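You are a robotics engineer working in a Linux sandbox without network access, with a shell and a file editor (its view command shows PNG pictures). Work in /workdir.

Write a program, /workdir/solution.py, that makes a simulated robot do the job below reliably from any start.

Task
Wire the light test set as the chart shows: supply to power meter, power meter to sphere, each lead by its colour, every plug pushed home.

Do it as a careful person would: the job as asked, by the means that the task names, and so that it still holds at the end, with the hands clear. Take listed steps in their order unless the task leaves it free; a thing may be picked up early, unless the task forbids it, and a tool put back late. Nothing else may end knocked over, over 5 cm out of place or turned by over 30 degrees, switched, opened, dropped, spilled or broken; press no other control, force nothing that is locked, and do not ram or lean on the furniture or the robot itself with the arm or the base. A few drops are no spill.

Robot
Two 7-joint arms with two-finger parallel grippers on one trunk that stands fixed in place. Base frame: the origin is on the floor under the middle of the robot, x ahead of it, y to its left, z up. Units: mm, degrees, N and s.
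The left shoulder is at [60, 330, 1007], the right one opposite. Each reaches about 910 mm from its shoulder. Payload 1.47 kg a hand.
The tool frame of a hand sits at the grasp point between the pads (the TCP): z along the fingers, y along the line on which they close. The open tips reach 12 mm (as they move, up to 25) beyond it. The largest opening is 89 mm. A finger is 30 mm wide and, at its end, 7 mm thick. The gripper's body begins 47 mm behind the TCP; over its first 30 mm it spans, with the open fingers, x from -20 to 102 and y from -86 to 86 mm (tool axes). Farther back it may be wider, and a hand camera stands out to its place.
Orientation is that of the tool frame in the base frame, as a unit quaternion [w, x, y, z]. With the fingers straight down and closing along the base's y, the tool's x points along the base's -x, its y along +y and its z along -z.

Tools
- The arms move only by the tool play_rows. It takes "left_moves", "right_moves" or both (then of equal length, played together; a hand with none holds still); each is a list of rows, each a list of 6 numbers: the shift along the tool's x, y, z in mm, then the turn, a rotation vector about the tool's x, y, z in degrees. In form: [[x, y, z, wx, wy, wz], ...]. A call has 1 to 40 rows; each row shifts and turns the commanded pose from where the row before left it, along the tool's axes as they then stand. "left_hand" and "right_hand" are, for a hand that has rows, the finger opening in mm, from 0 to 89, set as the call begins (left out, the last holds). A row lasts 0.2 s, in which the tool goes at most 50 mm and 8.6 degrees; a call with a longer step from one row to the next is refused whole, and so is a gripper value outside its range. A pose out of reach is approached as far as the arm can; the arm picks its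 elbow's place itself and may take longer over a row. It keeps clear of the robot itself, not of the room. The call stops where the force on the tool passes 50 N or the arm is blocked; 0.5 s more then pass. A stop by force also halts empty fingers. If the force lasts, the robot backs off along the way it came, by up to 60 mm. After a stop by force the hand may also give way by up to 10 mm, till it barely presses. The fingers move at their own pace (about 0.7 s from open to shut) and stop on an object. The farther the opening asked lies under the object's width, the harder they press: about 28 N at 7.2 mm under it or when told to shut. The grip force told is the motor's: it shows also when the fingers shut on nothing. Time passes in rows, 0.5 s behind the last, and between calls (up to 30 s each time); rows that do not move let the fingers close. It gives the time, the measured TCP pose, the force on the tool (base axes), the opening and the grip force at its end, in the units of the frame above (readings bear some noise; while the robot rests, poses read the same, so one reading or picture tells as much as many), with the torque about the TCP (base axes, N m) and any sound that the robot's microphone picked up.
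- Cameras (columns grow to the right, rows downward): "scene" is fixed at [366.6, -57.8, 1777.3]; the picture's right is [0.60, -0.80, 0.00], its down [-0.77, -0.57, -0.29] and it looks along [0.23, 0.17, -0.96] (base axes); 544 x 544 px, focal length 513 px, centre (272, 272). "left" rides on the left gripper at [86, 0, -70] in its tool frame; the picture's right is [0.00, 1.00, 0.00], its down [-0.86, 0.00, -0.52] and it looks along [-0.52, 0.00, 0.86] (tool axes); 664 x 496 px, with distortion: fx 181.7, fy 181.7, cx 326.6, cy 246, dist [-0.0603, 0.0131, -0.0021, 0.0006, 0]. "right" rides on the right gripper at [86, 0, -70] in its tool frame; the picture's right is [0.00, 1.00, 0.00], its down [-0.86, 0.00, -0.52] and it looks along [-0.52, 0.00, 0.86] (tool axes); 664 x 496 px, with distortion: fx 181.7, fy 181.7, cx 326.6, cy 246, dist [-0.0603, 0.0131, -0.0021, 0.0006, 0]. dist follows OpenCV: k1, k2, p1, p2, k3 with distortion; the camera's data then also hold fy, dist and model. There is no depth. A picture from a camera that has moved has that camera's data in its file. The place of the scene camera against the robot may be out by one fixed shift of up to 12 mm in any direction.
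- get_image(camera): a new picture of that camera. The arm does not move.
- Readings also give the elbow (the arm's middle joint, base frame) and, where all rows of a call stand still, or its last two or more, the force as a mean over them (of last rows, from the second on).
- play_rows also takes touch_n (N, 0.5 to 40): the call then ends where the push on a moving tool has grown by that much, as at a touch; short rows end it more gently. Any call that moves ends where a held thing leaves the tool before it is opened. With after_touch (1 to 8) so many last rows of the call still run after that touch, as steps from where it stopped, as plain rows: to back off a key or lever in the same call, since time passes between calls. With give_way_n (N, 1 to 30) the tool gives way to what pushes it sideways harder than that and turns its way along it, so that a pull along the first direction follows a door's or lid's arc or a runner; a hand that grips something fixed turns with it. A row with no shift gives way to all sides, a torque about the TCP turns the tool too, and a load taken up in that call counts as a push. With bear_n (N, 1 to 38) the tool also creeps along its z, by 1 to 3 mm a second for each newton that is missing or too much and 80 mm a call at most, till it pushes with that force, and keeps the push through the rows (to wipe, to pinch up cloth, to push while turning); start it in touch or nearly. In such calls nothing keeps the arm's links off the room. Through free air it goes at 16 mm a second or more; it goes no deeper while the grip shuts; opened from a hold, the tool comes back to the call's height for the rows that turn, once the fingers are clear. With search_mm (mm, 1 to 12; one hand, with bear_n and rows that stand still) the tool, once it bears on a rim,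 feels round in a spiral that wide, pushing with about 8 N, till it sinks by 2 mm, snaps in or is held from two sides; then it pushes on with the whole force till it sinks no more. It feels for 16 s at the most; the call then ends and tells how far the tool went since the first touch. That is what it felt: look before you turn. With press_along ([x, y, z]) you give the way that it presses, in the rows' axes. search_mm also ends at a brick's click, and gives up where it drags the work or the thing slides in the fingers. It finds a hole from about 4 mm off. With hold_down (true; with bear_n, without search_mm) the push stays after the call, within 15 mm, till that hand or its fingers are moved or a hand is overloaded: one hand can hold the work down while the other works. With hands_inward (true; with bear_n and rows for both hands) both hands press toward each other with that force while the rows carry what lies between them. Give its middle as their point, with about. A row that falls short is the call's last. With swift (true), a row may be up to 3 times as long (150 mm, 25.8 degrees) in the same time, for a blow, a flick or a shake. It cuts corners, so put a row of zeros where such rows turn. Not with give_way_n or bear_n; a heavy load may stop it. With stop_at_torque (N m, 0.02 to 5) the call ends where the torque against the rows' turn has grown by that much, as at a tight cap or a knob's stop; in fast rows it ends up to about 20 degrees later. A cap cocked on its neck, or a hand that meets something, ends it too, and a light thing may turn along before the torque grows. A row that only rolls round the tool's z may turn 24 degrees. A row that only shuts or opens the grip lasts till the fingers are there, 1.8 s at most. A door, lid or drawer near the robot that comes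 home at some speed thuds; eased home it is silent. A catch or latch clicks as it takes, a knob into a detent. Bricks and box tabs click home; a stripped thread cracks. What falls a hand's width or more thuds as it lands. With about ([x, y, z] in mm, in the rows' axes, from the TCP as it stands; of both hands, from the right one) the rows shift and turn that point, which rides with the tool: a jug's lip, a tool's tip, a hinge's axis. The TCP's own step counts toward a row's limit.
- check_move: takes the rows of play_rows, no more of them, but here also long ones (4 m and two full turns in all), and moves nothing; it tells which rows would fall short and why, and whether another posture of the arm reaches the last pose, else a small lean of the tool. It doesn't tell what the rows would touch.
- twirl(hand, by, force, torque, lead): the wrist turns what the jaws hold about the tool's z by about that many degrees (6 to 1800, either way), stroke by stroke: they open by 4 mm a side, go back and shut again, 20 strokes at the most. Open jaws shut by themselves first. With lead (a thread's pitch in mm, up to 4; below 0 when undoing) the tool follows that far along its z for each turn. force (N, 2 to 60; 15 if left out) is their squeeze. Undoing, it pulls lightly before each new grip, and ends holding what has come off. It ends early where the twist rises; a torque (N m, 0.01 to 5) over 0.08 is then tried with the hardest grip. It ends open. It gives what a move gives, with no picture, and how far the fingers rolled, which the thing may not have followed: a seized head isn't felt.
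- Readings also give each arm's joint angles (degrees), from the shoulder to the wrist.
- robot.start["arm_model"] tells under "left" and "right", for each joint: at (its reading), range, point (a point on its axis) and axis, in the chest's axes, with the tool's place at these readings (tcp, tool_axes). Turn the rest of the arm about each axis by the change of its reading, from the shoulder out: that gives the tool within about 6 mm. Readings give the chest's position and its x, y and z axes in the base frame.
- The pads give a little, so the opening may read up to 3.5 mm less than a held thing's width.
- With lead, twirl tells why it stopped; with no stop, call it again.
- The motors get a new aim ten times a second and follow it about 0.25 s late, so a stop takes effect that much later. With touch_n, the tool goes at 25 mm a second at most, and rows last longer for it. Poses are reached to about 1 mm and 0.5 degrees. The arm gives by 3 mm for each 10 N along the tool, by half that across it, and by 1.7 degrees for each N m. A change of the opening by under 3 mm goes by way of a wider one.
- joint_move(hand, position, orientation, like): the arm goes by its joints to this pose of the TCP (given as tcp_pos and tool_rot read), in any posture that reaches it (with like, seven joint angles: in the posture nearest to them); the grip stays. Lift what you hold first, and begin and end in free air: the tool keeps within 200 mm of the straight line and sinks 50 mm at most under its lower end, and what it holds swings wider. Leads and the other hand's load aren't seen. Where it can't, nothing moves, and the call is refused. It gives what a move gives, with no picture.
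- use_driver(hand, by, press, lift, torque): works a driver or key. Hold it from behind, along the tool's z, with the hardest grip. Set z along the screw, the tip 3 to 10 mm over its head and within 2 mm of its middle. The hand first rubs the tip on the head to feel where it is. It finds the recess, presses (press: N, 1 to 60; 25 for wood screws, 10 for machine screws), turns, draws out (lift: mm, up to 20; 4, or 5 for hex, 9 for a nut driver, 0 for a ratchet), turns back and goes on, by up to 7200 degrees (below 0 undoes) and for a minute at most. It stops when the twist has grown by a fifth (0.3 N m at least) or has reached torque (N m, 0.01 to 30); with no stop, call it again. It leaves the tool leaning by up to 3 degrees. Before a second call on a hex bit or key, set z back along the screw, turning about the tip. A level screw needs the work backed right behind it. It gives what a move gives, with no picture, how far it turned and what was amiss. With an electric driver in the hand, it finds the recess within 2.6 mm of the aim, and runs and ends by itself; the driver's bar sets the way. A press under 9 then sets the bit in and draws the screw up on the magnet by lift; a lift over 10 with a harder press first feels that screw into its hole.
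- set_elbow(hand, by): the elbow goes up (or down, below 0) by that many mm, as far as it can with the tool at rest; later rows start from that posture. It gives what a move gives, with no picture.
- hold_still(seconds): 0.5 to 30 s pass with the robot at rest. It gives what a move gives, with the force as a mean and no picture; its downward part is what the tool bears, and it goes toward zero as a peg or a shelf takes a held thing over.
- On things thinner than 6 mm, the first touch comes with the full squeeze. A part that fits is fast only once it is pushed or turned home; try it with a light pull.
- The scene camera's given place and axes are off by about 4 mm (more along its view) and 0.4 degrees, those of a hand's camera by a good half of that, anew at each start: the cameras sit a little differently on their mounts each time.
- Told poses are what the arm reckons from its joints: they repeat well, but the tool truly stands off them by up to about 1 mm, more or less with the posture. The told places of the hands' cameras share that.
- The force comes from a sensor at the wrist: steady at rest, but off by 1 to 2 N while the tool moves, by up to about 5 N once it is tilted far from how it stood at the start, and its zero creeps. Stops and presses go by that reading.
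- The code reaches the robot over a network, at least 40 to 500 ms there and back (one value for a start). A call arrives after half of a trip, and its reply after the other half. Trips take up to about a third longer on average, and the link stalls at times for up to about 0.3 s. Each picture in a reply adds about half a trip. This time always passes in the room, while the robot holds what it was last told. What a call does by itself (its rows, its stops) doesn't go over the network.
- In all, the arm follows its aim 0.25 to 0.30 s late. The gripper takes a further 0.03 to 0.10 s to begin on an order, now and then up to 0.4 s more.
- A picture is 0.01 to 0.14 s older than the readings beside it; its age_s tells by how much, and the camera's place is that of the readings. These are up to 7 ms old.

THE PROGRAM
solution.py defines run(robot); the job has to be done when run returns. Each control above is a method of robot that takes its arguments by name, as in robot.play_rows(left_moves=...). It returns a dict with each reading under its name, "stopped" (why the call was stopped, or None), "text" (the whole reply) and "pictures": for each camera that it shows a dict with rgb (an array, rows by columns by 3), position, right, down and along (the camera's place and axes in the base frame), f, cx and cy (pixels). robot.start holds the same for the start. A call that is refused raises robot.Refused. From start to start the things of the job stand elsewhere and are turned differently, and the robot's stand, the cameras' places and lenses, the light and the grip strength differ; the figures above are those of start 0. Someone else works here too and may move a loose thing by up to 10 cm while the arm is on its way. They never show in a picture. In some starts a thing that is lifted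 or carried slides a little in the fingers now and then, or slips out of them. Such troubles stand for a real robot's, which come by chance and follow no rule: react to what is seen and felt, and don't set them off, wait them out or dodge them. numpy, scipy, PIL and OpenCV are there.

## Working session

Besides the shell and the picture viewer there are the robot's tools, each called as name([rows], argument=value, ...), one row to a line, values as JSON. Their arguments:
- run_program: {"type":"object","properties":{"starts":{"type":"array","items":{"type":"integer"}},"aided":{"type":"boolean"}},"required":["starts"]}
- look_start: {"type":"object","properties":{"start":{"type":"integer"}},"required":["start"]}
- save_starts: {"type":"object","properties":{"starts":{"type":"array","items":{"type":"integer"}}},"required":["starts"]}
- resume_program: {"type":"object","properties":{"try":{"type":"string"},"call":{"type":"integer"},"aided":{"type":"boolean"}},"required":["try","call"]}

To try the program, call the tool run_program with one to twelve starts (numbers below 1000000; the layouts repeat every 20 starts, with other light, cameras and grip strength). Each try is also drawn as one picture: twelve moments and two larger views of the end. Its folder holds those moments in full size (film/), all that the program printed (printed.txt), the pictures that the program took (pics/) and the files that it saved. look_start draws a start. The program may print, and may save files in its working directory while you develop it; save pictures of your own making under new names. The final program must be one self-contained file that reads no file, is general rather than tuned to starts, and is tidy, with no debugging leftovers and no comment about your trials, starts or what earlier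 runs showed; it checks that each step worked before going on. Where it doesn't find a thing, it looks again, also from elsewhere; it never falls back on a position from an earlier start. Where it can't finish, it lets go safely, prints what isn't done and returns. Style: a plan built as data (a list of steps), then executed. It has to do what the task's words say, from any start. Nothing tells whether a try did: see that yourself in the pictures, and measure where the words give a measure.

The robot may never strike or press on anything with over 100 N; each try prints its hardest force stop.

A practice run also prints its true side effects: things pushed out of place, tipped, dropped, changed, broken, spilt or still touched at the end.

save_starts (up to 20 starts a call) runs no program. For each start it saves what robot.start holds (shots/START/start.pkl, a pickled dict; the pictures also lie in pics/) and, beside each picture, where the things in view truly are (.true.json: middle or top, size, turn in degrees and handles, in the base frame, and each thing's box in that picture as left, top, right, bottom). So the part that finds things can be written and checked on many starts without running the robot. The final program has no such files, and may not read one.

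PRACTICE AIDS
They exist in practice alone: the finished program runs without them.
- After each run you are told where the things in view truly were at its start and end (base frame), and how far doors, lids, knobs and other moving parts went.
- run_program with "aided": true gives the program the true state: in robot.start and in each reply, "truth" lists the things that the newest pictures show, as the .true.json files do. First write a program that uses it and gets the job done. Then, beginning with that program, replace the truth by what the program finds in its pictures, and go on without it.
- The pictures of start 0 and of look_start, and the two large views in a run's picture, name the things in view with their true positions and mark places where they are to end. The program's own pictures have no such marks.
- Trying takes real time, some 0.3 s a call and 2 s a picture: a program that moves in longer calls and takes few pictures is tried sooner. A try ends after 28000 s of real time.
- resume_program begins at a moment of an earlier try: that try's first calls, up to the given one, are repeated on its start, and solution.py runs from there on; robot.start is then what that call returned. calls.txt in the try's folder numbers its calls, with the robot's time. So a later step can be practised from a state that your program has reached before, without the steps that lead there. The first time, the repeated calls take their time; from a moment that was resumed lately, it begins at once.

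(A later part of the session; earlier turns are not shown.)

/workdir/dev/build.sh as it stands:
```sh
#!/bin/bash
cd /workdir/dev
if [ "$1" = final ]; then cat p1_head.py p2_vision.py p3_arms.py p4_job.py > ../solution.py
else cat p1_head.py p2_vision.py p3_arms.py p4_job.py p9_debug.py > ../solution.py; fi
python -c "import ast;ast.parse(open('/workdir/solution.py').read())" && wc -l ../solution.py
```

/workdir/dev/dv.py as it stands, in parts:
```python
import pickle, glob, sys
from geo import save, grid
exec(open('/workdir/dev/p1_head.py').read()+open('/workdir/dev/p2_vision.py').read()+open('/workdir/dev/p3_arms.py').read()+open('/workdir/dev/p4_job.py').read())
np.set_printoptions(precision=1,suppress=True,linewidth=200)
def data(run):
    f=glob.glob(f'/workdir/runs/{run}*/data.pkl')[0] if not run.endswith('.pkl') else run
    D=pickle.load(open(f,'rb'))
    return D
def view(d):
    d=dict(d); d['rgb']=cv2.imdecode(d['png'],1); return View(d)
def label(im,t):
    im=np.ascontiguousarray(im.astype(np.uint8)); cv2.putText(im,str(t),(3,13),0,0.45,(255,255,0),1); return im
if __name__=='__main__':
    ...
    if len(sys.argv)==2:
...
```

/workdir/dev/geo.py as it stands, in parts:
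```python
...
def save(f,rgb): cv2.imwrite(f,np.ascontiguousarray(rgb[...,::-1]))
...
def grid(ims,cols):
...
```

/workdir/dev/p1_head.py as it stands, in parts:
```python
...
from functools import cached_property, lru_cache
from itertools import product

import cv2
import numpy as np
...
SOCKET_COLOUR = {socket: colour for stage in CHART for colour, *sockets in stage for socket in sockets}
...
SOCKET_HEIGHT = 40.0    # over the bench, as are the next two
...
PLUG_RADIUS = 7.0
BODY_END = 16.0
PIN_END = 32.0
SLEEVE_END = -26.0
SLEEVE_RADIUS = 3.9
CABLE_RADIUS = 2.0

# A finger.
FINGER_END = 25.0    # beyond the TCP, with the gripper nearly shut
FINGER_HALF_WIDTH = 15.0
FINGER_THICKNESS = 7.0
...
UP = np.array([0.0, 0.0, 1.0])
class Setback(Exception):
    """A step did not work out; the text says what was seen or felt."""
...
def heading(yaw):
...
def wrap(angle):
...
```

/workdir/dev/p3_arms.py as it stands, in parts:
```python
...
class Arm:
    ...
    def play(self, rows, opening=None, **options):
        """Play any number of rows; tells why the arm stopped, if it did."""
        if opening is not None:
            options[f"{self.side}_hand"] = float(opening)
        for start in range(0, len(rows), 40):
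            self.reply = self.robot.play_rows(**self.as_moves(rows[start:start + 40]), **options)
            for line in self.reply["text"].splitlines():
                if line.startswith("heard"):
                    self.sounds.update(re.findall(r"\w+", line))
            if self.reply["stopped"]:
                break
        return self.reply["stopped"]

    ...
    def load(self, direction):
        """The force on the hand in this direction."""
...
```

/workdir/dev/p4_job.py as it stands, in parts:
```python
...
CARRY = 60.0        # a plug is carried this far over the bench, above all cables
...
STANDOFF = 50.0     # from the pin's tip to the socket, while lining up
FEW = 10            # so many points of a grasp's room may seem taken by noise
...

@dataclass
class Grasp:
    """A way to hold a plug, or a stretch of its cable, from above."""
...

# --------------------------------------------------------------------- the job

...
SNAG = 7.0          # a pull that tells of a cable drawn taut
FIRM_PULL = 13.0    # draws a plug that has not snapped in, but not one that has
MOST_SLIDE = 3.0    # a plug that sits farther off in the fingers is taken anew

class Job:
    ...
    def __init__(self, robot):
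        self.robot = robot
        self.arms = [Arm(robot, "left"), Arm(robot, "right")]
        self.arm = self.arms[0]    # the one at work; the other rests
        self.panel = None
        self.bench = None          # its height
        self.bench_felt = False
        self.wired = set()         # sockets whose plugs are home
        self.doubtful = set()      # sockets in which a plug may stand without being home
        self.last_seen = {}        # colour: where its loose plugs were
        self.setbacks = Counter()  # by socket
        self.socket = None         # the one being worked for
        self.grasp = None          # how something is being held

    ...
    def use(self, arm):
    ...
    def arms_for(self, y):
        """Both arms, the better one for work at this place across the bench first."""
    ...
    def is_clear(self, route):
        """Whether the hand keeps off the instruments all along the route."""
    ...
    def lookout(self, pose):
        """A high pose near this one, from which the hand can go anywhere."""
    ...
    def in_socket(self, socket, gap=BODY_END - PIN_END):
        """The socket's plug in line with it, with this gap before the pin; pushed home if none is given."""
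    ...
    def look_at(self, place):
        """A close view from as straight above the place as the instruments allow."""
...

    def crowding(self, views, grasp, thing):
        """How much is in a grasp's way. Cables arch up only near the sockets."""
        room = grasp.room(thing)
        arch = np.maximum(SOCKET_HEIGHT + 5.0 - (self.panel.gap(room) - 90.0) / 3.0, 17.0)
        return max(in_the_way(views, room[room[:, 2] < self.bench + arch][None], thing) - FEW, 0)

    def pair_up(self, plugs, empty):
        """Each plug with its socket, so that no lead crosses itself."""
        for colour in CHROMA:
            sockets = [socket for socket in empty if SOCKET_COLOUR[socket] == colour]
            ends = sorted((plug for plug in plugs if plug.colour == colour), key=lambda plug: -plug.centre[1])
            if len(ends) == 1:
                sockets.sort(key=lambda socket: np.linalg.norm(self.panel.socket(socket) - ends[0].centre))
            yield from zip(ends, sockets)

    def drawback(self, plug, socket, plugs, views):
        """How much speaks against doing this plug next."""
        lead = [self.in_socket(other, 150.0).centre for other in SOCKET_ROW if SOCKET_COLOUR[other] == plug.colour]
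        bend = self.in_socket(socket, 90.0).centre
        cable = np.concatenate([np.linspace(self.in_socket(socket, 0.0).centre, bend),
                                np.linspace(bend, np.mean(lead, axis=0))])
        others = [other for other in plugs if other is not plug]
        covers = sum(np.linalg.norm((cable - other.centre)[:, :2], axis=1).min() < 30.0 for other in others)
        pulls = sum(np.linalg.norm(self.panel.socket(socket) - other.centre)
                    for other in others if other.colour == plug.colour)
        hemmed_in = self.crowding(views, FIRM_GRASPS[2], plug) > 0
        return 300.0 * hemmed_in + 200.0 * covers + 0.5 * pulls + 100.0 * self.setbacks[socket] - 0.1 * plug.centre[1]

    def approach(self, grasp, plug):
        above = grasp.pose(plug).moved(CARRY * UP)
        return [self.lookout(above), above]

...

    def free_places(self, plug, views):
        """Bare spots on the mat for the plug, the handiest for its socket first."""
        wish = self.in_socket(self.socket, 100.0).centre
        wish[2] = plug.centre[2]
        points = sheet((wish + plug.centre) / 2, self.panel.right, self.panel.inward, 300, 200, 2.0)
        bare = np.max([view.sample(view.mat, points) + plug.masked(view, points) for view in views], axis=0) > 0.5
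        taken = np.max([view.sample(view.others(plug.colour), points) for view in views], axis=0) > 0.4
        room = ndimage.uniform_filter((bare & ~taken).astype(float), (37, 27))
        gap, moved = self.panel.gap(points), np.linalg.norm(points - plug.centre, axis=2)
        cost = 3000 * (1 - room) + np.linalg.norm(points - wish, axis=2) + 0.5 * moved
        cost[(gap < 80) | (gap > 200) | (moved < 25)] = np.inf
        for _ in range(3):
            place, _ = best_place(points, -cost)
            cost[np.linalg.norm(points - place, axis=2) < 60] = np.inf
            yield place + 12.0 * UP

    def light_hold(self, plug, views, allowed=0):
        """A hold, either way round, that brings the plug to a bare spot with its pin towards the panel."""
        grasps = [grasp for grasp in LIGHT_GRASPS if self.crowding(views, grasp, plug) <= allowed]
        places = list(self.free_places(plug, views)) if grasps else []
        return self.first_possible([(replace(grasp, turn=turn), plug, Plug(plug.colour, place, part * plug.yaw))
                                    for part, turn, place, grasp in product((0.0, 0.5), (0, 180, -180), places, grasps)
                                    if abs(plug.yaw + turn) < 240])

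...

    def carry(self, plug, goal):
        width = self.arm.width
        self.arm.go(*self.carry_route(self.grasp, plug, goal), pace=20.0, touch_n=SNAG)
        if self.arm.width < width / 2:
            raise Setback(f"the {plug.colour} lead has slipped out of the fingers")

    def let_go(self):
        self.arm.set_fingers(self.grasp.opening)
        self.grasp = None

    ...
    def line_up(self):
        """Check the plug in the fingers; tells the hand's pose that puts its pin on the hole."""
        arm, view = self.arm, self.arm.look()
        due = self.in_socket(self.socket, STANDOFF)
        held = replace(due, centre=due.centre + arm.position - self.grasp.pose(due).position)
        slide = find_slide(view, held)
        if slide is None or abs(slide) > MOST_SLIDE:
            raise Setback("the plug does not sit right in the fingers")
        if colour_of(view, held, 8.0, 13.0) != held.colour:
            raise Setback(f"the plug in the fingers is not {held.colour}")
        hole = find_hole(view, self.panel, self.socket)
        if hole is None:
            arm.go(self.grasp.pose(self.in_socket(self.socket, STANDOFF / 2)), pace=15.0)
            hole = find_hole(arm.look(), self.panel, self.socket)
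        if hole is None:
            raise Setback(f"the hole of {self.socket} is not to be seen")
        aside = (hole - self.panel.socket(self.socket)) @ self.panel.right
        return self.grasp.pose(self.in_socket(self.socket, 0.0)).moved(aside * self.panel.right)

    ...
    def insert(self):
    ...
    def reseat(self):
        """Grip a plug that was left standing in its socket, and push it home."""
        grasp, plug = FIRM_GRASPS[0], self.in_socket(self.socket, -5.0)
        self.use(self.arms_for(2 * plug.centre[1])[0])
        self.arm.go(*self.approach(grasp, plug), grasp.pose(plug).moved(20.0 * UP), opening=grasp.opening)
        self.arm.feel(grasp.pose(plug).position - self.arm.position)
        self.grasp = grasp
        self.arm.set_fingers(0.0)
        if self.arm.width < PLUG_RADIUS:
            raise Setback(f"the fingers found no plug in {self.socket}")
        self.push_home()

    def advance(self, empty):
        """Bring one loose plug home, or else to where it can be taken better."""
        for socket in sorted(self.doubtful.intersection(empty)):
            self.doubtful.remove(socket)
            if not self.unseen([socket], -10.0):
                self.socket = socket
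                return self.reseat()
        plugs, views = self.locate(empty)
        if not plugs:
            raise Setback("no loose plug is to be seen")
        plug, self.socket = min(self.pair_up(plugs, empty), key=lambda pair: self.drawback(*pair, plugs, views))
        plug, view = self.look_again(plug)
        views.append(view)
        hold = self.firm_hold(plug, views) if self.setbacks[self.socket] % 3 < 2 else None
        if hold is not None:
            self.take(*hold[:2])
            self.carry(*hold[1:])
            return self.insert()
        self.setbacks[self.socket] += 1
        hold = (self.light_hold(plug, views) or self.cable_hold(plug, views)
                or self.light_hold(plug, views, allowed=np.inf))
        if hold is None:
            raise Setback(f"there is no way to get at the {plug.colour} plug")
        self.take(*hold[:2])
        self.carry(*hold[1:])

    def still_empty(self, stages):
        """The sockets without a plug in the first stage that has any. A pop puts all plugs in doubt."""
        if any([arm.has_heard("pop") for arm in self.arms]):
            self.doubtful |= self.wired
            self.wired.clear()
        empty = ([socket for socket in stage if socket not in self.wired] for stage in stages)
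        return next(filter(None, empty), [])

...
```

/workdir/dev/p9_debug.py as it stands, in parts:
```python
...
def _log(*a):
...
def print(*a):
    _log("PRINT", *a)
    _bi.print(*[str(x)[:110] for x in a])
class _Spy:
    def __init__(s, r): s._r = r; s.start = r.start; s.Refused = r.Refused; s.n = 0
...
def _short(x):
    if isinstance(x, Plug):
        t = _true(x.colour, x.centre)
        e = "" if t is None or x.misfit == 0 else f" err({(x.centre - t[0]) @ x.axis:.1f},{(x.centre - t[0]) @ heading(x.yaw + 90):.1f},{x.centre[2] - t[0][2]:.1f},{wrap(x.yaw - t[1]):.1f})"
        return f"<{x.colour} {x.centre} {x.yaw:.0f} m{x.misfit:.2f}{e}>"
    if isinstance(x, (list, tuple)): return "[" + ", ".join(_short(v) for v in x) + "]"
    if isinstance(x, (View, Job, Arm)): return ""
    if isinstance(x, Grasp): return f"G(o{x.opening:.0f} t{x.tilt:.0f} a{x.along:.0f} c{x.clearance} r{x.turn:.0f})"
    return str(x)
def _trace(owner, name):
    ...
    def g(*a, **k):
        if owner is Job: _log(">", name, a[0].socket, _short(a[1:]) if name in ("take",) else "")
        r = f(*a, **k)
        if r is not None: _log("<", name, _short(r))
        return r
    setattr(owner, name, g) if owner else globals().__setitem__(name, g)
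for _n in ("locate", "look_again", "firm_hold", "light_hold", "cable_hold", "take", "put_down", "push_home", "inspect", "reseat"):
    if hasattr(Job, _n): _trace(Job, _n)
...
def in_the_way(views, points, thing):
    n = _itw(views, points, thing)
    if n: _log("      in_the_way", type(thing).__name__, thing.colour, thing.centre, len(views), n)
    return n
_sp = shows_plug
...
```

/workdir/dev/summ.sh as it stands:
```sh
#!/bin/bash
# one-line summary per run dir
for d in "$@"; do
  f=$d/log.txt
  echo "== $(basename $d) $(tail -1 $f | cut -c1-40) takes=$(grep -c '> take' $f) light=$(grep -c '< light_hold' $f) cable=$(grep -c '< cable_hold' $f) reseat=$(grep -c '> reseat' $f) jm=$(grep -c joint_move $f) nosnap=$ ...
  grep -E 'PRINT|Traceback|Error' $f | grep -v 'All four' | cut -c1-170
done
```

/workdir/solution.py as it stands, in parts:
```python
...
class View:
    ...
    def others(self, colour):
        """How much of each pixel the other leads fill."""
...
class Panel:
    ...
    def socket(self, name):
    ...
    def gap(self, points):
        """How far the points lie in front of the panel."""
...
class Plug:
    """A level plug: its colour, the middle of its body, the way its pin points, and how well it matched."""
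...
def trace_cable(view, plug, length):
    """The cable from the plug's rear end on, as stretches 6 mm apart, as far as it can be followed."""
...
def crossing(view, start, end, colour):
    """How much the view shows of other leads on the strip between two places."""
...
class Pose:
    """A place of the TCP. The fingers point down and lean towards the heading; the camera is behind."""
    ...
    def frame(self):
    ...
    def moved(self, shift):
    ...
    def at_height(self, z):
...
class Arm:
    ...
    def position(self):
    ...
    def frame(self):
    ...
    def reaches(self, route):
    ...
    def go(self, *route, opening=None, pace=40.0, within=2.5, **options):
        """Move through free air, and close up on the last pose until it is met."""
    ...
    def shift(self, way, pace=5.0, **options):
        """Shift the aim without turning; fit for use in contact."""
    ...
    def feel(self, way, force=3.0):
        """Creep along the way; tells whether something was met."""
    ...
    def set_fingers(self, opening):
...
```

```bash
cd /workdir/dev && python - <<'E'
s=open('p9_debug.py').read()
s=s.replace('''    _bi.print(*[str(x)[:110] for x in a])
''','''    if not str(a[0]).startswith("Trying"): _bi.print(*[str(x)[:110] for x in a])
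''')
open('p9_debug.py','w').write(s)
E
sed -i "s/| grep -v 'All four' | cut -c1-170/| grep -v 'All four' | cut -c1-120 | uniq -c -s 9 | head -8/" summ.sh
cd ../runs; ../dev/summ.sh 010_start*; for r in 010_start8 010_start13; do grep -E '> take|PRINT|look_again \[|picture' $r/log.txt | grep -B14 -A6 -m2 -E 'shut to|did not come' | cut -c1-170 | tail -32; echo; done
```

```text
== 010_start10 [ 523.4] real seconds 372 takes=9 light=0 cable=1 reseat=0 jm=2 nosnap=0 falseshows=0
== 010_start11 [ 411.2] real seconds 321 takes=8 light=0 cable=0 reseat=0 jm=2 nosnap=0 falseshows=0
== 010_start12 [ 468.5] real seconds 365 takes=9 light=0 cable=1 reseat=0 jm=2 nosnap=0 falseshows=0
== 010_start13 [1104.8] real seconds 834 takes=41 light=0 cable=33 reseat=0 jm=2 nosnap=0 falseshows=0
      1 [ 181.5] PRINT Trying again: the left arm was stopped: stopped in row 7 (left hand): the force on the tool changed by as
     30 [ 205.3] PRINT Trying again: the fingers did not come down on the bench.
== 010_start14 [ 520.7] real seconds 395 takes=10 light=0 cable=2 reseat=0 jm=2 nosnap=0 falseshows=0
== 010_start7 [ 557.6] real seconds 456 takes=12 light=1 cable=3 reseat=0 jm=2 nosnap=0 falseshows=0
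      1 [ 388.4] PRINT Trying again: the right arm was stopped: stopped in row 5 (right hand): the force on the tool changed by 
      1 [ 422.3] PRINT Trying again: the right arm was stopped: stopped in row 7 (right hand): the force on the tool changed by 
== 010_start8 [1251.2] real seconds 956 takes=44 light=0 cable=37 reseat=0 jm=2 nosnap=1 falseshows=0
      1 [ 372.1] PRINT Trying again: the right arm was stopped: stopped in row 4 (right hand): the force on the tool changed by 
      1 [ 408.8] PRINT Trying again: the right arm was stopped: stopped in row 3 (right hand): the force on the tool changed by 
      1 [ 432.6] PRINT Trying again: the fingers did not come down on the bench.
     34 [ 455.7] PRINT Trying again: the fingers shut to 16.7 mm, which is not the width they went for.
      1 [1241.5] PRINT Stopped: the tries are used up. Not done: wire the power meter to the sphere; look all leads over; clear 
== 010_start9 [ 415.8] real seconds 339 takes=9 light=0 cable=1 reseat=0 jm=2 nosnap=0 falseshows=0
[ 358.5]     picture {'camera': 'right'} 170
[ 358.5] > take meter OUT N [G(o17 t2 a0 c0.5 r0), <blue [ 424.1 -128.8  742.2] 53 m0.00>]
[ 372.1] PRINT Trying again: the right arm was stopped: stopped in row 4 (right hand): the force on the tool changed by as much as was asked; the commanded pose now lies 
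[ 392.3]     picture {'camera': 'right'} 186
[ 394.1]     picture {'camera': 'right'} 188
[ 394.1] < look_again [<blue [ 559.1 -223.5  747.2] -34 m0.02 err(2.0,-0.0,-0.8,-0.8)>, ]
[ 396.0]     picture {'camera': 'right'} 190
[ 396.0] > take meter OUT N [G(o17 t2 a0 c0.5 r0), <blue [ 430.4 -116.4  742.2] 10 m0.00>]
[ 408.8] PRINT Trying again: the right arm was stopped: stopped in row 3 (right hand): the force on the tool changed by as much as was asked; the commanded pose now lies 
[ 421.0]     picture {'camera': 'right'} 204
[ 422.8]     picture {'camera': 'right'} 206
[ 422.8] < look_again [<blue [ 534.8 -220.4  747. ] -42 m0.01 err(1.1,0.4,-0.0,0.3)>, ]
[ 424.8]     picture {'camera': 'right'} 208
[ 424.8] > take meter OUT N [G(o17 t2 a0 c0.5 r0), <blue [415.4 -85.3 742. ] 2 m0.00>]
[ 432.6] PRINT Trying again: the fingers did not come down on the bench.
[ 440.5]     picture {'camera': 'right'} 215
[ 442.3]     picture {'camera': 'right'} 217
[ 442.3] < look_again [<blue [ 535.  -220.1  747. ] -42 m0.01 err(1.0,0.7,-0.0,0.0)>, ]
[ 444.3]     picture {'camera': 'right'} 219
[ 444.3] > take meter OUT N [G(o17 t2 a0 c0.5 r0), <blue [427.3 -87.1 742. ] -19 m0.00>]
[ 455.7] PRINT Trying again: the fingers shut to 16.7 mm, which is not the width they went for.
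[ 463.9]     picture {'camera': 'right'} 229
[ 465.8]     picture {'camera': 'right'} 231
[ 465.8] < look_again [<blue [ 534.  -220.6  749.7] -42 m0.01 err(0.6,-0.3,2.7,0.2)>, ]
[ 467.7]     picture {'camera': 'right'} 233
[ 467.7] > take meter OUT N [G(o17 t2 a0 c0.5 r0), <blue [413.  -89.4 744.7] 8 m0.00>]
[ 479.4] PRINT Trying again: the fingers shut to 16.7 mm, which is not the width they went for.

[ 123.1] < look_again [<red [562.3 133.2 746.7] -8 m0.02 err(-0.7,-0.3,-0.3,-0.6)>, ]
[ 123.1] > take meter IN L [G(o26 t10 a-5 c1.2 r0), <red [562.3 133.2 746.7] -8 m0.02 err(-0.7,-0.3,-0.3,-0.6)>]
[ 141.4]     picture {'camera': 'left'} 70
[ 163.0]     picture {'camera': 'left'} 80
[ 164.9]     picture {'camera': 'left'} 82
[ 164.9] < look_again [<black [593.3  56.2 746.9] -8 m0.08 err(0.3,-0.2,-0.1,-0.1)>, ]
[ 166.7]     picture {'camera': 'left'} 84
[ 166.7] > take supply N [G(o17 t2 a0 c0.5 r0), <black [479.   70.8 741.9] 8 m0.00>]
[ 181.5] PRINT Trying again: the left arm was stopped: stopped in row 7 (left hand): the force on the tool changed by as much as was asked; the commanded pose now lies on
[ 193.4]     picture {'camera': 'left'} 97
[ 195.4]     picture {'camera': 'left'} 99
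[ 195.4] < look_again [<black [497.   63.4 747. ] 34 m0.03 err(1.0,0.6,-0.0,0.7)>, ]
[ 197.4]     picture {'camera': 'left'} 101
[ 197.4] > take supply N [G(o17 t2 a0 c0.5 r0), <black [460.4  39.  742. ] 34 m0.00>]
[ 205.3] PRINT Trying again: the fingers did not come down on the bench.
[ 213.3]     picture {'camera': 'left'} 108
[ 215.2]     picture {'camera': 'left'} 110
[ 215.2] < look_again [<black [497.4  63.8 747. ] 34 m0.03 err(0.7,1.3,-0.0,0.7)>, ]
[ 217.3]     picture {'camera': 'left'} 112
[ 217.3] > take supply N [G(o17 t2 a0 c0.5 r0), <black [460.9  39.1 742. ] 35 m0.00>]
[ 225.1] PRINT Trying again: the fingers did not come down on the bench.
[ 233.1]     picture {'camera': 'left'} 119
[ 235.0]     picture {'camera': 'left'} 121
[ 235.0] < look_again [<black [497.2  63.6 747. ] 33 m0.04 err(0.4,1.2,-0.0,0.4)>, ]
[ 237.0]     picture {'camera': 'left'} 123
[ 237.0] > take supply N [G(o17 t2 a0 c0.5 r0), <black [460.8  38.9 742. ] 34 m0.00>]
[ 244.8] PRINT Trying again: the fingers did not come down on the bench.
```

```bash
cd /workdir/dev && cat > mv.py <<'E'
"""mv.py run:n,n,n run:n,n -> montage"""
from dv import *
ims=[]
for a in sys.argv[1:]:
    run,ns=a.split(':'); D={d['n']:d for d in pickle.load(open(f'/workdir/runs/{run}/data.pkl','rb'))}
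    for n in ns.split(','):
        ims.append(label(view(D[int(n)]).rgb[0:300,127:527],f"{run[4:]} {n}"))
save('/workdir/dev/m1.png',grid(ims,3))
E
python mv.py 010_start8:168,170,186,190,208,233 010_start13:82,84,101; grep -n -A32 -m1 '358.5\] > take' ../runs/010_start8/log.txt | grep '#' | sed 's/play_rows//; s/J \[.*\]//; s/ytr \[[^]]*\]//' | cut -c1-140;  grep -n -A24 -m1 '166.7\] > take' ../runs/010_start13/log.txt | grep '#' | sed 's/play_rows//; s/J \[.*\]//; s/ytr \[[^]]*\]//' | cut -c1-140
```

```text
310-[ 362.1]     #172  r 11 {'right_hand': 17.0} p [ 422.7 -129.9  825.7]  F [ 0.2 -0.2  0.3] w 16.7  
311-[ 363.3]     #173  r 3 {} p [ 424.6 -129.2  786. ]  F [0.3 0.2 0.4] w 16.7  
312-[ 367.1]     #174  r 24 {'touch_n': 3.0} p [ 423.8 -129.   765.7]  F [0.  0.1 0.7] w 16.7  stopped in row 16 (right hand): the force on 
313-[ 367.9]     #175  r 1 {} p [ 423.1 -130.   766. ]  F [0.5 0.2 0.5] w 16.7  
314-[ 369.3]     #176  r 3 {'right_hand': 0.0} p [ 423.1 -130.   766. ]  F [0.7 0.1 0.4] w 3.1  
315-[ 372.1]     #177  r 12 {'touch_n': 7.0} p [ 405.2 -159.6  771.1]  F [4.3 1.  0.8] w 3.1  stopped in row 4 (right hand): the force on th
318-[ 373.1]     #178  r 2 {} p [ 405.5 -159.4  770.7]  F [3.2 0.6 0.8] w 3.1  
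319-[ 373.9]     #179  r 1 {} p [ 406.  -158.9  770.3]  F [2.8 0.2 0.6] w 3.1  
320-[ 375.2]     #180  r 3 {'touch_n': 7.0} p [ 406.4 -159.6  767.2]  F [3.  0.3 0.5] w 3.1  
321-[ 376.7]     #181  r 3 {'right_hand': 17.0} p [ 405.3 -159.3  767.1]  F [0.5 0.1 0.3] w 17.3  
322-[ 381.9]     #182  r 6 {'touch_n': 7.0} p [ 407.8 -159.   867.2]  F [ 5.1  1.  -1.7] w 17.7  stopped in row 5 (right hand): the force on
323-[ 386.7]     #183  r 21 {'touch_n': 13.0} p [ 433.5 -159.   859. ]  F [0.5 0.  0.2] w 17.3  
324-[ 389.9]     #184  r 4 {'touch_n': 7.0} p [ 433.4 -159.1  900.4]  F [ 0.3 -0.2  0.2] w 17.3  
326-[ 392.3]     #185  r 9 {'right_hand': 26.0} p [ 557.  -215.6  900.7]  F [ 0.3 -0.3  0.8] w 25.8  
331-[ 394.1]     #187  r 3 {'right_hand': 26.0} p [ 574.3 -223.6  855.7]  F [0.4 0.2 0.3] w 25.8  
340-[ 396.0]     #189  r 3 {'right_hand': 26.0} p [ 572.1 -182.2  854.4]  F [ 0.4 -0.1  0.1] w 25.8  
175-[ 169.4]     #86  l 7 {'left_hand': 17.0} p [477.4  70.7 825.7]  F [0.2 0.  0. ] w 16.7  
176-[ 170.7]     #87  l 3 {} p [478.4  70.3 786.2]  F [ 0.3 -0.3 -0.1] w 16.7  
177-[ 174.5]     #88  l 25 {'touch_n': 3.0} p [478.3  70.4 765.5]  F [ 0.1 -0.5  0.3] w 16.7  stopped in row 16 (left hand): the force on th
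178-[ 175.4]     #89  l 1 {} p [478.3  70.4 765.5]  F [ 0.  -0.5  0. ] w 16.7  
179-[ 176.8]     #90  l 3 {'left_hand': 0.0} p [478.3  70.4 765.5]  F [ 0.  -0.6 -0.1] w 2.7  
180-[ 181.5]     #91  l 10 {'touch_n': 7.0} p [397.6  58.5 771.5]  F [ 3.8 -1.2  0.1] w 3.2  stopped in row 7 (left hand): the force on the 
183-[ 182.4]     #92  l 1 {} p [398.1  59.2 770.4]  F [ 2.9 -0.8 -0.1] w 3.2  
184-[ 183.7]     #93  l 3 {'touch_n': 7.0} p [398.6  59.2 766.8]  F [ 3.1 -0.9  0.4] w 3.2  
185-[ 185.2]     #94  l 3 {'left_hand': 17.0} p [397.5  59.4 766.3]  F [ 0.7 -0.4 -0.2] w 17.3  
186-[ 191.4]     #95  l 6 {'touch_n': 7.0} p [397.5  59.6 900.5]  F [-0.3  0.2 -0.1] w 17.3  
188-[ 193.4]     #96  l 7 {'left_hand': 26.0} p [603.2  54.7 899.4]  F [ 0.3 -0.3  0. ] w 25.9  
193-[ 195.4]     #98  l 3 {'left_hand': 26.0} p [570.9  63.5 854.9]  F [ 0.  -0.3 -0.4] w 25.9  
```

View /workdir/dev/m1.png

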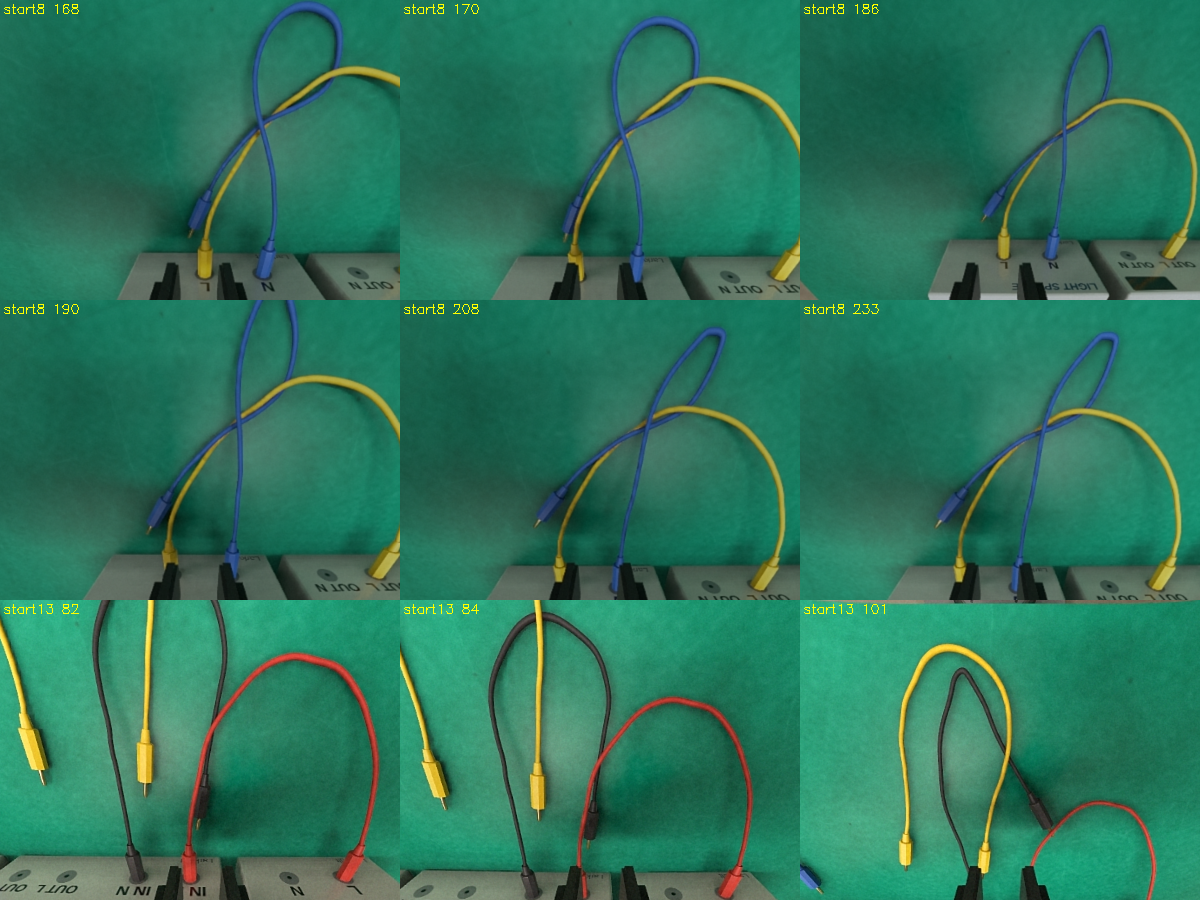

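```bash
cd /workdir/runs; grep -A14 '422.8\] < look_again' 010_start8/log.txt | cut -c1-260; grep -E '< locate|> take' 010_start8/log.txt | sed -n 9,18p | sed 's/ m0\.[0-9]* err([^)]*)//g' | cut -c1-200; grep -A6 '197.4\] > take' 010_start13/log.txt | sed 's/play_rows//; s/J \[.*\]//; s/ytr \[[^]]*\]//' | cut -c1-120; grep 'search_mm' 010_start8/log.txt | grep -v snap | cut -c1-200; python - <<'E'
import json,glob,numpy as np
for f in sorted(glob.glob('/workdir/shots/[0-3]/pics/*scene.true.json'))+sorted(glob.glob('/workdir/shots/[0-3]/*scene.true.json')):
    T=json.load(open(f)); T=T if isinstance(T,list) else T.get('things',T)
    print([t for t in T if 'lead' in t['name']][:1])
E
```

```text
[ 422.8] < look_again [<blue [ 534.8 -220.4  747. ] -42 m0.01 err(1.1,0.4,-0.0,0.3)>, ]
[ 422.8] > firm_hold meter OUT N 
[ 422.8]       in_the_way Plug blue [ 534.8 -220.4  747. ] 2 685
[ 422.8]       in_the_way Plug blue [ 534.8 -220.4  747. ] 2 472
[ 422.8]       in_the_way Plug blue [ 534.8 -220.4  747. ] 2 358
[ 422.8]       in_the_way Plug blue [ 534.8 -220.4  747. ] 2 685
[ 422.8]       in_the_way Plug blue [ 534.8 -220.4  747. ] 2 472
[ 422.8]       in_the_way Plug blue [ 534.8 -220.4  747. ] 2 358
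[ 422.8] > light_hold meter OUT N 
[ 422.8]       in_the_way Plug blue [ 534.8 -220.4  747. ] 2 647
[ 422.8]       in_the_way Plug blue [ 534.8 -220.4  747. ] 2 468
[ 422.8]       in_the_way Plug blue [ 534.8 -220.4  747. ] 2 647
[ 422.8]       in_the_way Plug blue [ 534.8 -220.4  747. ] 2 468
[ 422.8] > cable_hold meter OUT N 
[ 424.8]     #207 play_rows r 3 {'right_hand': 26.0} p [ 553.7 -170.8  855.1] ytr [-0.1  2.1  0. ] F [ 0.4 -0.6  0.1] w 25.8 J [ -45   42 -130] 
[ 231.1] < locate [[<yellow [506.5  18.9 747.3] 16>, <yellow [534.  -77.9 747.3] 17>, <blue [ 516.3 -161.6  747.3] -18>, <blue [ 451.2 -230.7  747.3] -24>], []]
[ 233.9] > take meter OUT L [G(o26 t10 a-5 c1.2 r0), <yellow [506.4  19.  747.3] 15>]
[ 271.5] < locate [[<yellow [535.4 -80.8 746.8] 21>, <blue [ 516.6 -158.8  746.8] -27>, <blue [ 451.1 -231.2  746.8] -23>], []]
[ 273.8] > take sphere L [G(o26 t10 a-5 c1.2 r0), <yellow [535.3 -81.  746.8] 20>]
[ 313.3] < locate [[<blue [ 450.8 -232.5  746.8] -21>, <blue [ 564.7 -215.7  746.8] -19>], []]
[ 315.2] > take sphere N [G(o26 t10 a-5 c1.2 r0), <blue [ 450.8 -232.2  746.8] -21>]
[ 355.0] < locate [[<blue [ 562.9 -215.8  747.2] -23>], []]
[ 358.5] > take meter OUT N [G(o17 t2 a0 c0.5 r0), <blue [ 424.1 -128.8  742.2] 53 m0.00>]
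[ 392.3] < locate [[<blue [ 559.3 -223.4  747.2] -33>], []]
[ 396.0] > take meter OUT N [G(o17 t2 a0 c0.5 r0), <blue [ 430.4 -116.4  742.2] 10 m0.00>]
[ 197.4] > take supply N [G(o17 t2 a0 c0.5 r0), <black [460.4  39.  742. ] 34 m0.00>]
[ 200.4]     #103  l 8 {'left_hand': 17.0} p [459.5  38.6 826.4]  F [ 0.  -0.1  0.1] w 17.3  
[ 201.9]     #104  l 4 {} p [459.6  38.1 784.9]  F [-0.1 -0.1  0. ] w 17.3  
[ 205.3]     #105  l 24 {'touch_n': 3.0} p [460.2  38.  768.7]  F [-0.3  0.1  1.3] w 16.7  stopped in row 14 (left hand)
[ 205.3] PRINT Trying again: the fingers did not come down on the bench.
[ 211.5]     #106  l 6 {'touch_n': 7.0} p [460.2  37.9 899.9]  F [-0.3 -0.3  0. ] w 17.3  
[ 211.5] > locate supply N 
[ 207.2]     #93 play_rows l 5 {'bear_n': 18.0, 'search_mm': 5.0} p [588.4 251.8 804.7] ytr [ 0.3  8.7 -2.1] F [-8.5 -0.4 -9.4] w 13.6 J [ -54   47 -132]  the left tool went since the first touch: [3.
[{'name': 'red lead', 'centre': [397.0, 124.0, 739.0], 'corners': [[494.0, 101.0, 747.0], [465.0, 197.0, 747.0], [334.0, 136.0, 732.0], [350.0, 79.0, 735.0]], 'top_z': 747.0, 'box': [180, 311, 246, 391]}]
[{'name': 'red lead', 'centre': [449.0, 257.0, 742.0], 'corners': [[545.0, 284.0, 747.0], [401.0, 301.0, 742.0], [385.0, 242.0, 742.0], [520.0, 187.0, 747.0]], 'top_z': 747.0, 'box': [91, 247, 174, 287]}]
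[{'name': 'red lead', 'centre': [420.0, 31.0, 742.0], 'corners': [[519.0, 48.0, 747.0], [377.0, 81.0, 742.0], [357.0, 24.0, 742.0], [482.0, -50.0, 747.0]], 'top_z': 747.0, 'box': [109, 260, 199, 302]}]
[{'name': 'red lead', 'centre': [470.0, 212.0, 742.0], 'corners': [[565.0, 245.0, 747.0], [420.0, 253.0, 742.0], [408.0, 194.0, 742.0], [546.0, 147.0, 747.0]], 'top_z': 747.0, 'box': [138, 295, 226, 322]}]
```

```bash
cd /workdir/dev && cat > ed.py <<'E'
def edit(fn,pairs):
    s=open(fn).read()
    for a,b in pairs:
        assert s.count(a)==1,(fn,s.count(a),a)
        s=s.replace(a,b)
    open(fn,'w').write(s)
def between(fn,a,b,new):
    s=open(fn).read(); assert s.count(a)==1,(a,s.count(a)); i=s.index(a); j=s.index(b,i)
    open(fn,'w').write(s[:i]+new+s[j:])
E
python - <<'E'
from ed import *
edit('p1_head.py',[("CABLE_RADIUS = 2.0\n","CABLE_RADIUS = 2.0\nCABLE_LENGTH = 360.0\n")])
between('p4_job.py','@dataclass\nclass Grasp','# --------------------------------------------------------------------- the job','''def box_points(thing, radius, start, end, half_width, low):
    """Points of a box round a lying thing of this radius: along its axis, to its sides, and over the bench."""
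    grid = np.meshgrid(np.arange(start, end, 1.5), np.linspace(-half_width, half_width, round(half_width / 0.75) + 1),
                       np.arange(low, SOCKET_HEIGHT + 5.0, 3.0) - radius)
    return thing.centre + np.stack(grid, axis=-1).reshape(-1, 3) @ [thing.axis, heading(thing.yaw + 90), UP]


@dataclass(frozen=True)
class Grasp:
    """A way to hold a plug, or a stretch of its cable, from above."""
    kind: str
    opening: float
    tilt: float
    along: float                    # the pads' middle on the plug's axis
    clearance: float                # the fingertips' height over the bench
    radius: float = PLUG_RADIUS     # of what is held
    turn: float = 0.0               # the hand's heading less the plug's

    def pose(self, plug):
        """Where the hand is when it holds a plug at this place."""
        tilt = np.radians(self.tilt)
        depth = FINGER_END + (self.clearance - self.radius + FINGER_HALF_WIDTH * np.sin(tilt)) / np.cos(tilt)
        pose = Pose(plug.centre + self.along * plug.axis, plug.yaw + self.turn, self.tilt)
        return pose.moved(-depth * pose.frame[:, 2])

    def room(self, plug):
        """Points of the room that the fingers need."""
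        return box_points(plug, self.radius, self.along - FINGER_HALF_WIDTH - 1.0, self.along + FINGER_HALF_WIDTH + 1.0,
                          self.opening / 2 + FINGER_THICKNESS, 10.0 if self.kind == "light" else 2.0)


# Holds firm enough to push a plug home, best first.
FIRM_GRASPS = [Grasp("firm", opening, tilt, along, 1.2)
               for along, tilt, opening in product((-5.0, -12.0), (10.0, 15.0), (26.0, 21.0, 18.0))]
# Holds that pass over cables on the bench, good for laying a plug down elsewhere.
LIGHT_GRASPS = [Grasp("light", opening, tilt, along, 4.8)
                for along, tilt, opening in product((-5.0, -14.0, 6.0), (4.0, 14.0), (26.0, 20.0))]
# A hold on the cable, for towing a plug out from under others.
CABLE_GRASP = Grasp("cable", 17.0, 2.0, 0.0, 0.5, CABLE_RADIUS)


@dataclass
class Move:
    """A grasp on a plug or a stretch of cable, where to bring it, and how much speaks against that."""
    grasp: Grasp
    thing: Plug
    goal: Plug
    cost: float
    back: float = 0.0    # how far it is drawn back on the bench before it is lifted

    @property
    def grip(self):
        return self.grasp.pose(self.thing)

    @property
    def route(self):
        """The hand's way from the grip to the goal."""
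        start, end = self.grip.moved(-self.back * self.thing.axis), self.grasp.pose(self.goal)
        top = start.position[2] + (3.0 if self.grasp.kind == "cable" else CARRY)
        return [self.grip.moved(2.0 * UP), start.moved(2.0 * UP), start.at_height(top), end.at_height(top), end]


''')
between('p4_job.py','    def crowding(self','    def pair_up','''    def crowding(self, views, room, thing):
        """How much of other cables there is in this room round the thing. They arch up only near the sockets."""
        arch = np.maximum(SOCKET_HEIGHT + 5.0 - (self.panel.gap(room) - 90.0) / 3.0, 17.0)
        return max(in_the_way(views, room[room[:, 2] < self.bench + arch][None], thing) - FEW, 0)

''')
edit('p4_job.py',[("self.crowding(views, FIRM_GRASPS[2], plug) > 0","self.crowding(views, FIRM_GRASPS[2].room(plug), plug) > 0"),
('''        self.bench_felt = False
''','''        self.touches = []          # the heights at which the fingers have felt it
'''),
('''        self.socket = None ''','''        self.tried = []            # the moves so far
        self.socket = None '''),
('''MOST_SLIDE = 3.0 ''','''EASY = 20.0         # a move that costs less is made without looking for others
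MOST_SLIDE = 3.0 '''),
])
between('p4_job.py','    def approach(self','    def free_places','''    def approach(self, grip):
        above = grip.moved(CARRY * UP)
        return [self.lookout(above), above]

    def cost(self, move):
        """A move's cost, raised where much the same has been tried before."""
        return move.cost + sum(300.0 * np.exp(-np.linalg.norm(move.grip.position - other.grip.position) / 15.0)
                               for other in self.tried
                               if (other.grasp.kind, other.thing.colour) == (move.grasp.kind, move.thing.colour))

    def first_possible(self, moves):
        """The cheapest of the moves that an arm can carry out, with that arm put to work; None if none."""
        out_of_reach = set()
        for move in sorted(moves, key=self.cost):
            route = [*self.approach(move.grip), move.grip, *move.route]
            like = (move.grasp.tilt, move.grasp.turn, move.goal.yaw, *move.goal.centre)
            if like in out_of_reach or not self.is_clear(route):
                continue
            if move.grasp.kind == "firm":
                route.append(route[-1].moved((STANDOFF + 26.0) * self.panel.inward))
            # A wrist turns farther outward than inward, so the heading counts as well as the place.
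            middle = (move.thing.centre[1] + move.goal.centre[1]) / 2
            for arm in self.arms_for(middle + np.clip(2 * move.grip.yaw, -200, 200)):
                if all(-70 < pose.yaw * arm.outward < 240 for pose in route):
                    self.use(arm)
                    if arm.reaches(route):
                        return move
            out_of_reach.add(like)
        return None

    def draw_back(self, grasp, plug, views):
        """How far the plug has to be drawn back to get its front out from under other cables."""
        start = grasp.along + FINGER_HALF_WIDTH
        front = box_points(plug, PLUG_RADIUS, start, PIN_END + 2.0, PLUG_RADIUS, 11.0)
        return PIN_END + 15.0 - start if self.crowding(views, front, plug) else 0.0

    def firm_moves(self, plug, views):
        """Moves that bring the plug right before its socket."""
        goal = self.in_socket(self.socket, STANDOFF)
        return [Move(grasp, plug, goal, rank + self.crowding(views, grasp.room(plug), plug),
                     self.draw_back(grasp, plug, views)) for rank, grasp in enumerate(FIRM_GRASPS)]

''')
between('p4_job.py','    def light_hold(self','    def carry(self','''    def light_moves(self, plug, views):
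        """Moves that lay the plug, held either way round, on a bare spot with its pin towards the panel."""
        moves, places = [], list(self.free_places(plug, views))
        for grasp in LIGHT_GRASPS:
            cost, back = 80.0 + self.crowding(views, grasp.room(plug), plug), self.draw_back(grasp, plug, views)
            moves += [Move(replace(grasp, turn=turn), plug, Plug(plug.colour, place, part * plug.yaw), cost, back)
                      for part, turn, place in product((0.0, 0.5), (0, 180, -180), places)]
        return moves

    def cable_moves(self, plug, views):
        """Moves that tow the plug, by a bare stretch of its cable, to where it lies free."""
        path = trace_cable(views[-1], plug, 150.0)
        level = lambda thing, radius: replace(thing, centre=np.array([*thing.centre[:2], self.bench + radius]))
        spots = [level(spot, PLUG_RADIUS) for spot in path[2:] if 70.0 < self.panel.gap(spot.centre) < 250.0]
        if not spots:
            return []
        spot = min(spots, key=lambda spot: self.crowding(views, FIRM_GRASPS[1].room(spot), spot))
        pull = np.linalg.norm(spot.centre - plug.centre) + 10.0
        anchors = [self.in_socket(socket, -SLEEVE_END - BODY_END).centre for socket in self.wired
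                   if SOCKET_COLOUR[socket] == plug.colour]
        moves = []
        for k in range(2, len(path) - 1, 2):
            grip = level(replace(path[k], yaw=wrap(np.mean([near.yaw for near in path[k - 1:k + 2]]))), CABLE_RADIUS)
            goal = replace(grip, centre=grip.centre - pull * grip.axis + 3.0 * UP)
            slack = CABLE_LENGTH - 50.0 - 6.0 * k
            taut = sum(max(np.linalg.norm(goal.centre - anchor) - slack, 0.0) for anchor in anchors)
            cost = (120.0 + 2.0 * k + self.crowding(views, CABLE_GRASP.room(grip), grip) + 5.0 * taut
                    + 3.0 * crossing(views[-1], grip.centre, goal.centre, plug.colour))
            moves += [Move(replace(CABLE_GRASP, turn=turn), grip, goal, cost)
                      for turn in (0, 180, -180) if abs(grip.yaw + turn) < 120]
        return moves

    def choose_move(self, plug, views):
        """What to do with this plug; where it is hemmed in, look from the side and along its cable first."""
        move = self.first_possible(move for move in self.firm_moves(plug, views) if self.cost(move) < EASY)
        if move is None:
            aside = plug.centre - 80.0 * self.arm.outward * self.panel.right
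            views = [*views, self.look_at(aside), self.look_at(plug.centre - 75.0 * plug.axis)]
            move = self.first_possible(self.firm_moves(plug, views) + self.light_moves(plug, views)
                                       + self.cable_moves(plug, views))
        if move is None:
            raise Setback(f"there is no way to get at the {plug.colour} plug")
        self.tried.append(move)
        return move

    # Handling a lead

    def take(self, move):
        """Feel down to the bench astride the plug or cable, and grip it."""
        arm, grasp, pose = self.arm, move.grasp, move.grip
        arm.go(*self.approach(pose), opening=grasp.opening)
        arm.go(pose.moved(20.0 * UP), pace=20.0, within=1.2)
        if grasp.kind == "light" and self.touches:
            if arm.feel(pose.position - arm.position) and arm.position[2] > pose.position[2] + 3.0:
                raise Setback("a finger came down on something")
        else:
            touched = arm.feel(pose.position - arm.position - 16.0 * UP)
            rise = arm.position[2] + grasp.clearance - pose.position[2]
            if not touched or rise > (2.5 if self.touches else 10.0):
                raise Setback("the fingers did not come down on the bench")
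            self.touches.append(self.bench + rise)
            self.bench = min(self.touches[-1], np.median(self.touches))
            self.panel.first[2] = self.bench + SOCKET_HEIGHT
            arm.shift(pose.position + rise * UP - arm.position)
        self.grasp = grasp
        arm.set_fingers(0.0)
        if not -2.5 < arm.width - 2 * grasp.radius < (1.5 if grasp.kind == "firm" else 4.5):
            self.let_go()
            raise Setback(f"the fingers shut to {arm.width:.1f} mm, which is not the width they went for")

''')
between('p4_job.py','    def carry(self','    def let_go','''    def carry(self, move):
        width = self.arm.width
        self.arm.go(*move.route, pace=20.0, touch_n=SNAG)
        if self.arm.width < width / 2:
            raise Setback(f"the {move.thing.colour} lead has slipped out of the fingers")

''')
edit('p4_job.py',[
("self.arm.go(*self.approach(grasp, plug), grasp.pose(plug).moved","self.arm.go(*self.approach(grasp.pose(plug)), grasp.pose(plug).moved"),
('''        if hole is None:
            raise Setback(f"the hole of {self.socket} is not to be seen")
        aside = (hole - self.panel.socket(self.socket)) @ self.panel.right
''','''        aside = 0.0 if hole is None else (hole - self.panel.socket(self.socket)) @ self.panel.right
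'''),
])
between('p4_job.py','        views.append(view)\n        hold =','    def still_empty','''        move = self.choose_move(plug, [*views, view])
        self.take(move)
        self.carry(move)
        if move.grasp.kind == "firm":
            self.insert()

''')
edit('p9_debug.py',[
('"firm_hold", "light_hold", "cable_hold", ','"choose_move", '),
('''    if isinstance(x, Grasp): return f"G(o''','''    if isinstance(x, Move): return f"{_short(x.grasp)} cost {x.cost:.0f} back {x.back:.0f} {_short(x.thing)} to {x.goal.centre} {x.goal.yaw:.0f}"
    if isinstance(x, Grasp): return f"G({x.kind} o'''),
('''if owner is Job: _log(">", name, a[0].socket, _short(a[1:]) if name in ("take",) else "")''','''if owner is Job: _log(">", name, a[0].socket)'''),
('''    if n: _log("      in_the_way", type(thing).__name__, thing.colour, thing.centre, len(views), n)\n''',''),
])
E
sed -i "s/light=\$(grep -c '< light_hold' \$f) cable=\$(grep -c '< cable_hold' \$f)/light=\$(grep -c 'G(light' \$f) cable=\$(grep -c 'G(cable' \$f)/" summ.sh
./build.sh; python -m pyflakes ../solution.py 2>&1 | head; sed -n '/def advance/,/def still_empty/p' p4_job.py
```

```text
1319 ../solution.py
python3.13: No module named pyflakes
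    def advance(self, empty):
        """Bring one loose plug home, or else to where it can be taken better."""
        for socket in sorted(self.doubtful.intersection(empty)):
            self.doubtful.remove(socket)
            if not self.unseen([socket], -10.0):
                self.socket = socket
                return self.reseat()
        plugs, views = self.locate(empty)
        if not plugs:
            raise Setback("no loose plug is to be seen")
        plug, self.socket = min(self.pair_up(plugs, empty), key=lambda pair: self.drawback(*pair, plugs, views))
        plug, view = self.look_again(plug)
        move = self.choose_move(plug, [*views, view])
        self.take(move)
        self.carry(move)
        if move.grasp.kind == "firm":
            self.insert()

    def still_empty(self, stages):
```

```bash
cd /workdir/dev && python - <<'E'
from ed import *
edit('p4_job.py',[("self.bench = min(self.touches[-1], np.median(self.touches))","self.bench = median_low(self.touches)")])
edit('p1_head.py',[("from itertools import product\n","from itertools import product\nfrom statistics import median_low\n")])
E
./build.sh
```

```text
1320 ../solution.py
```

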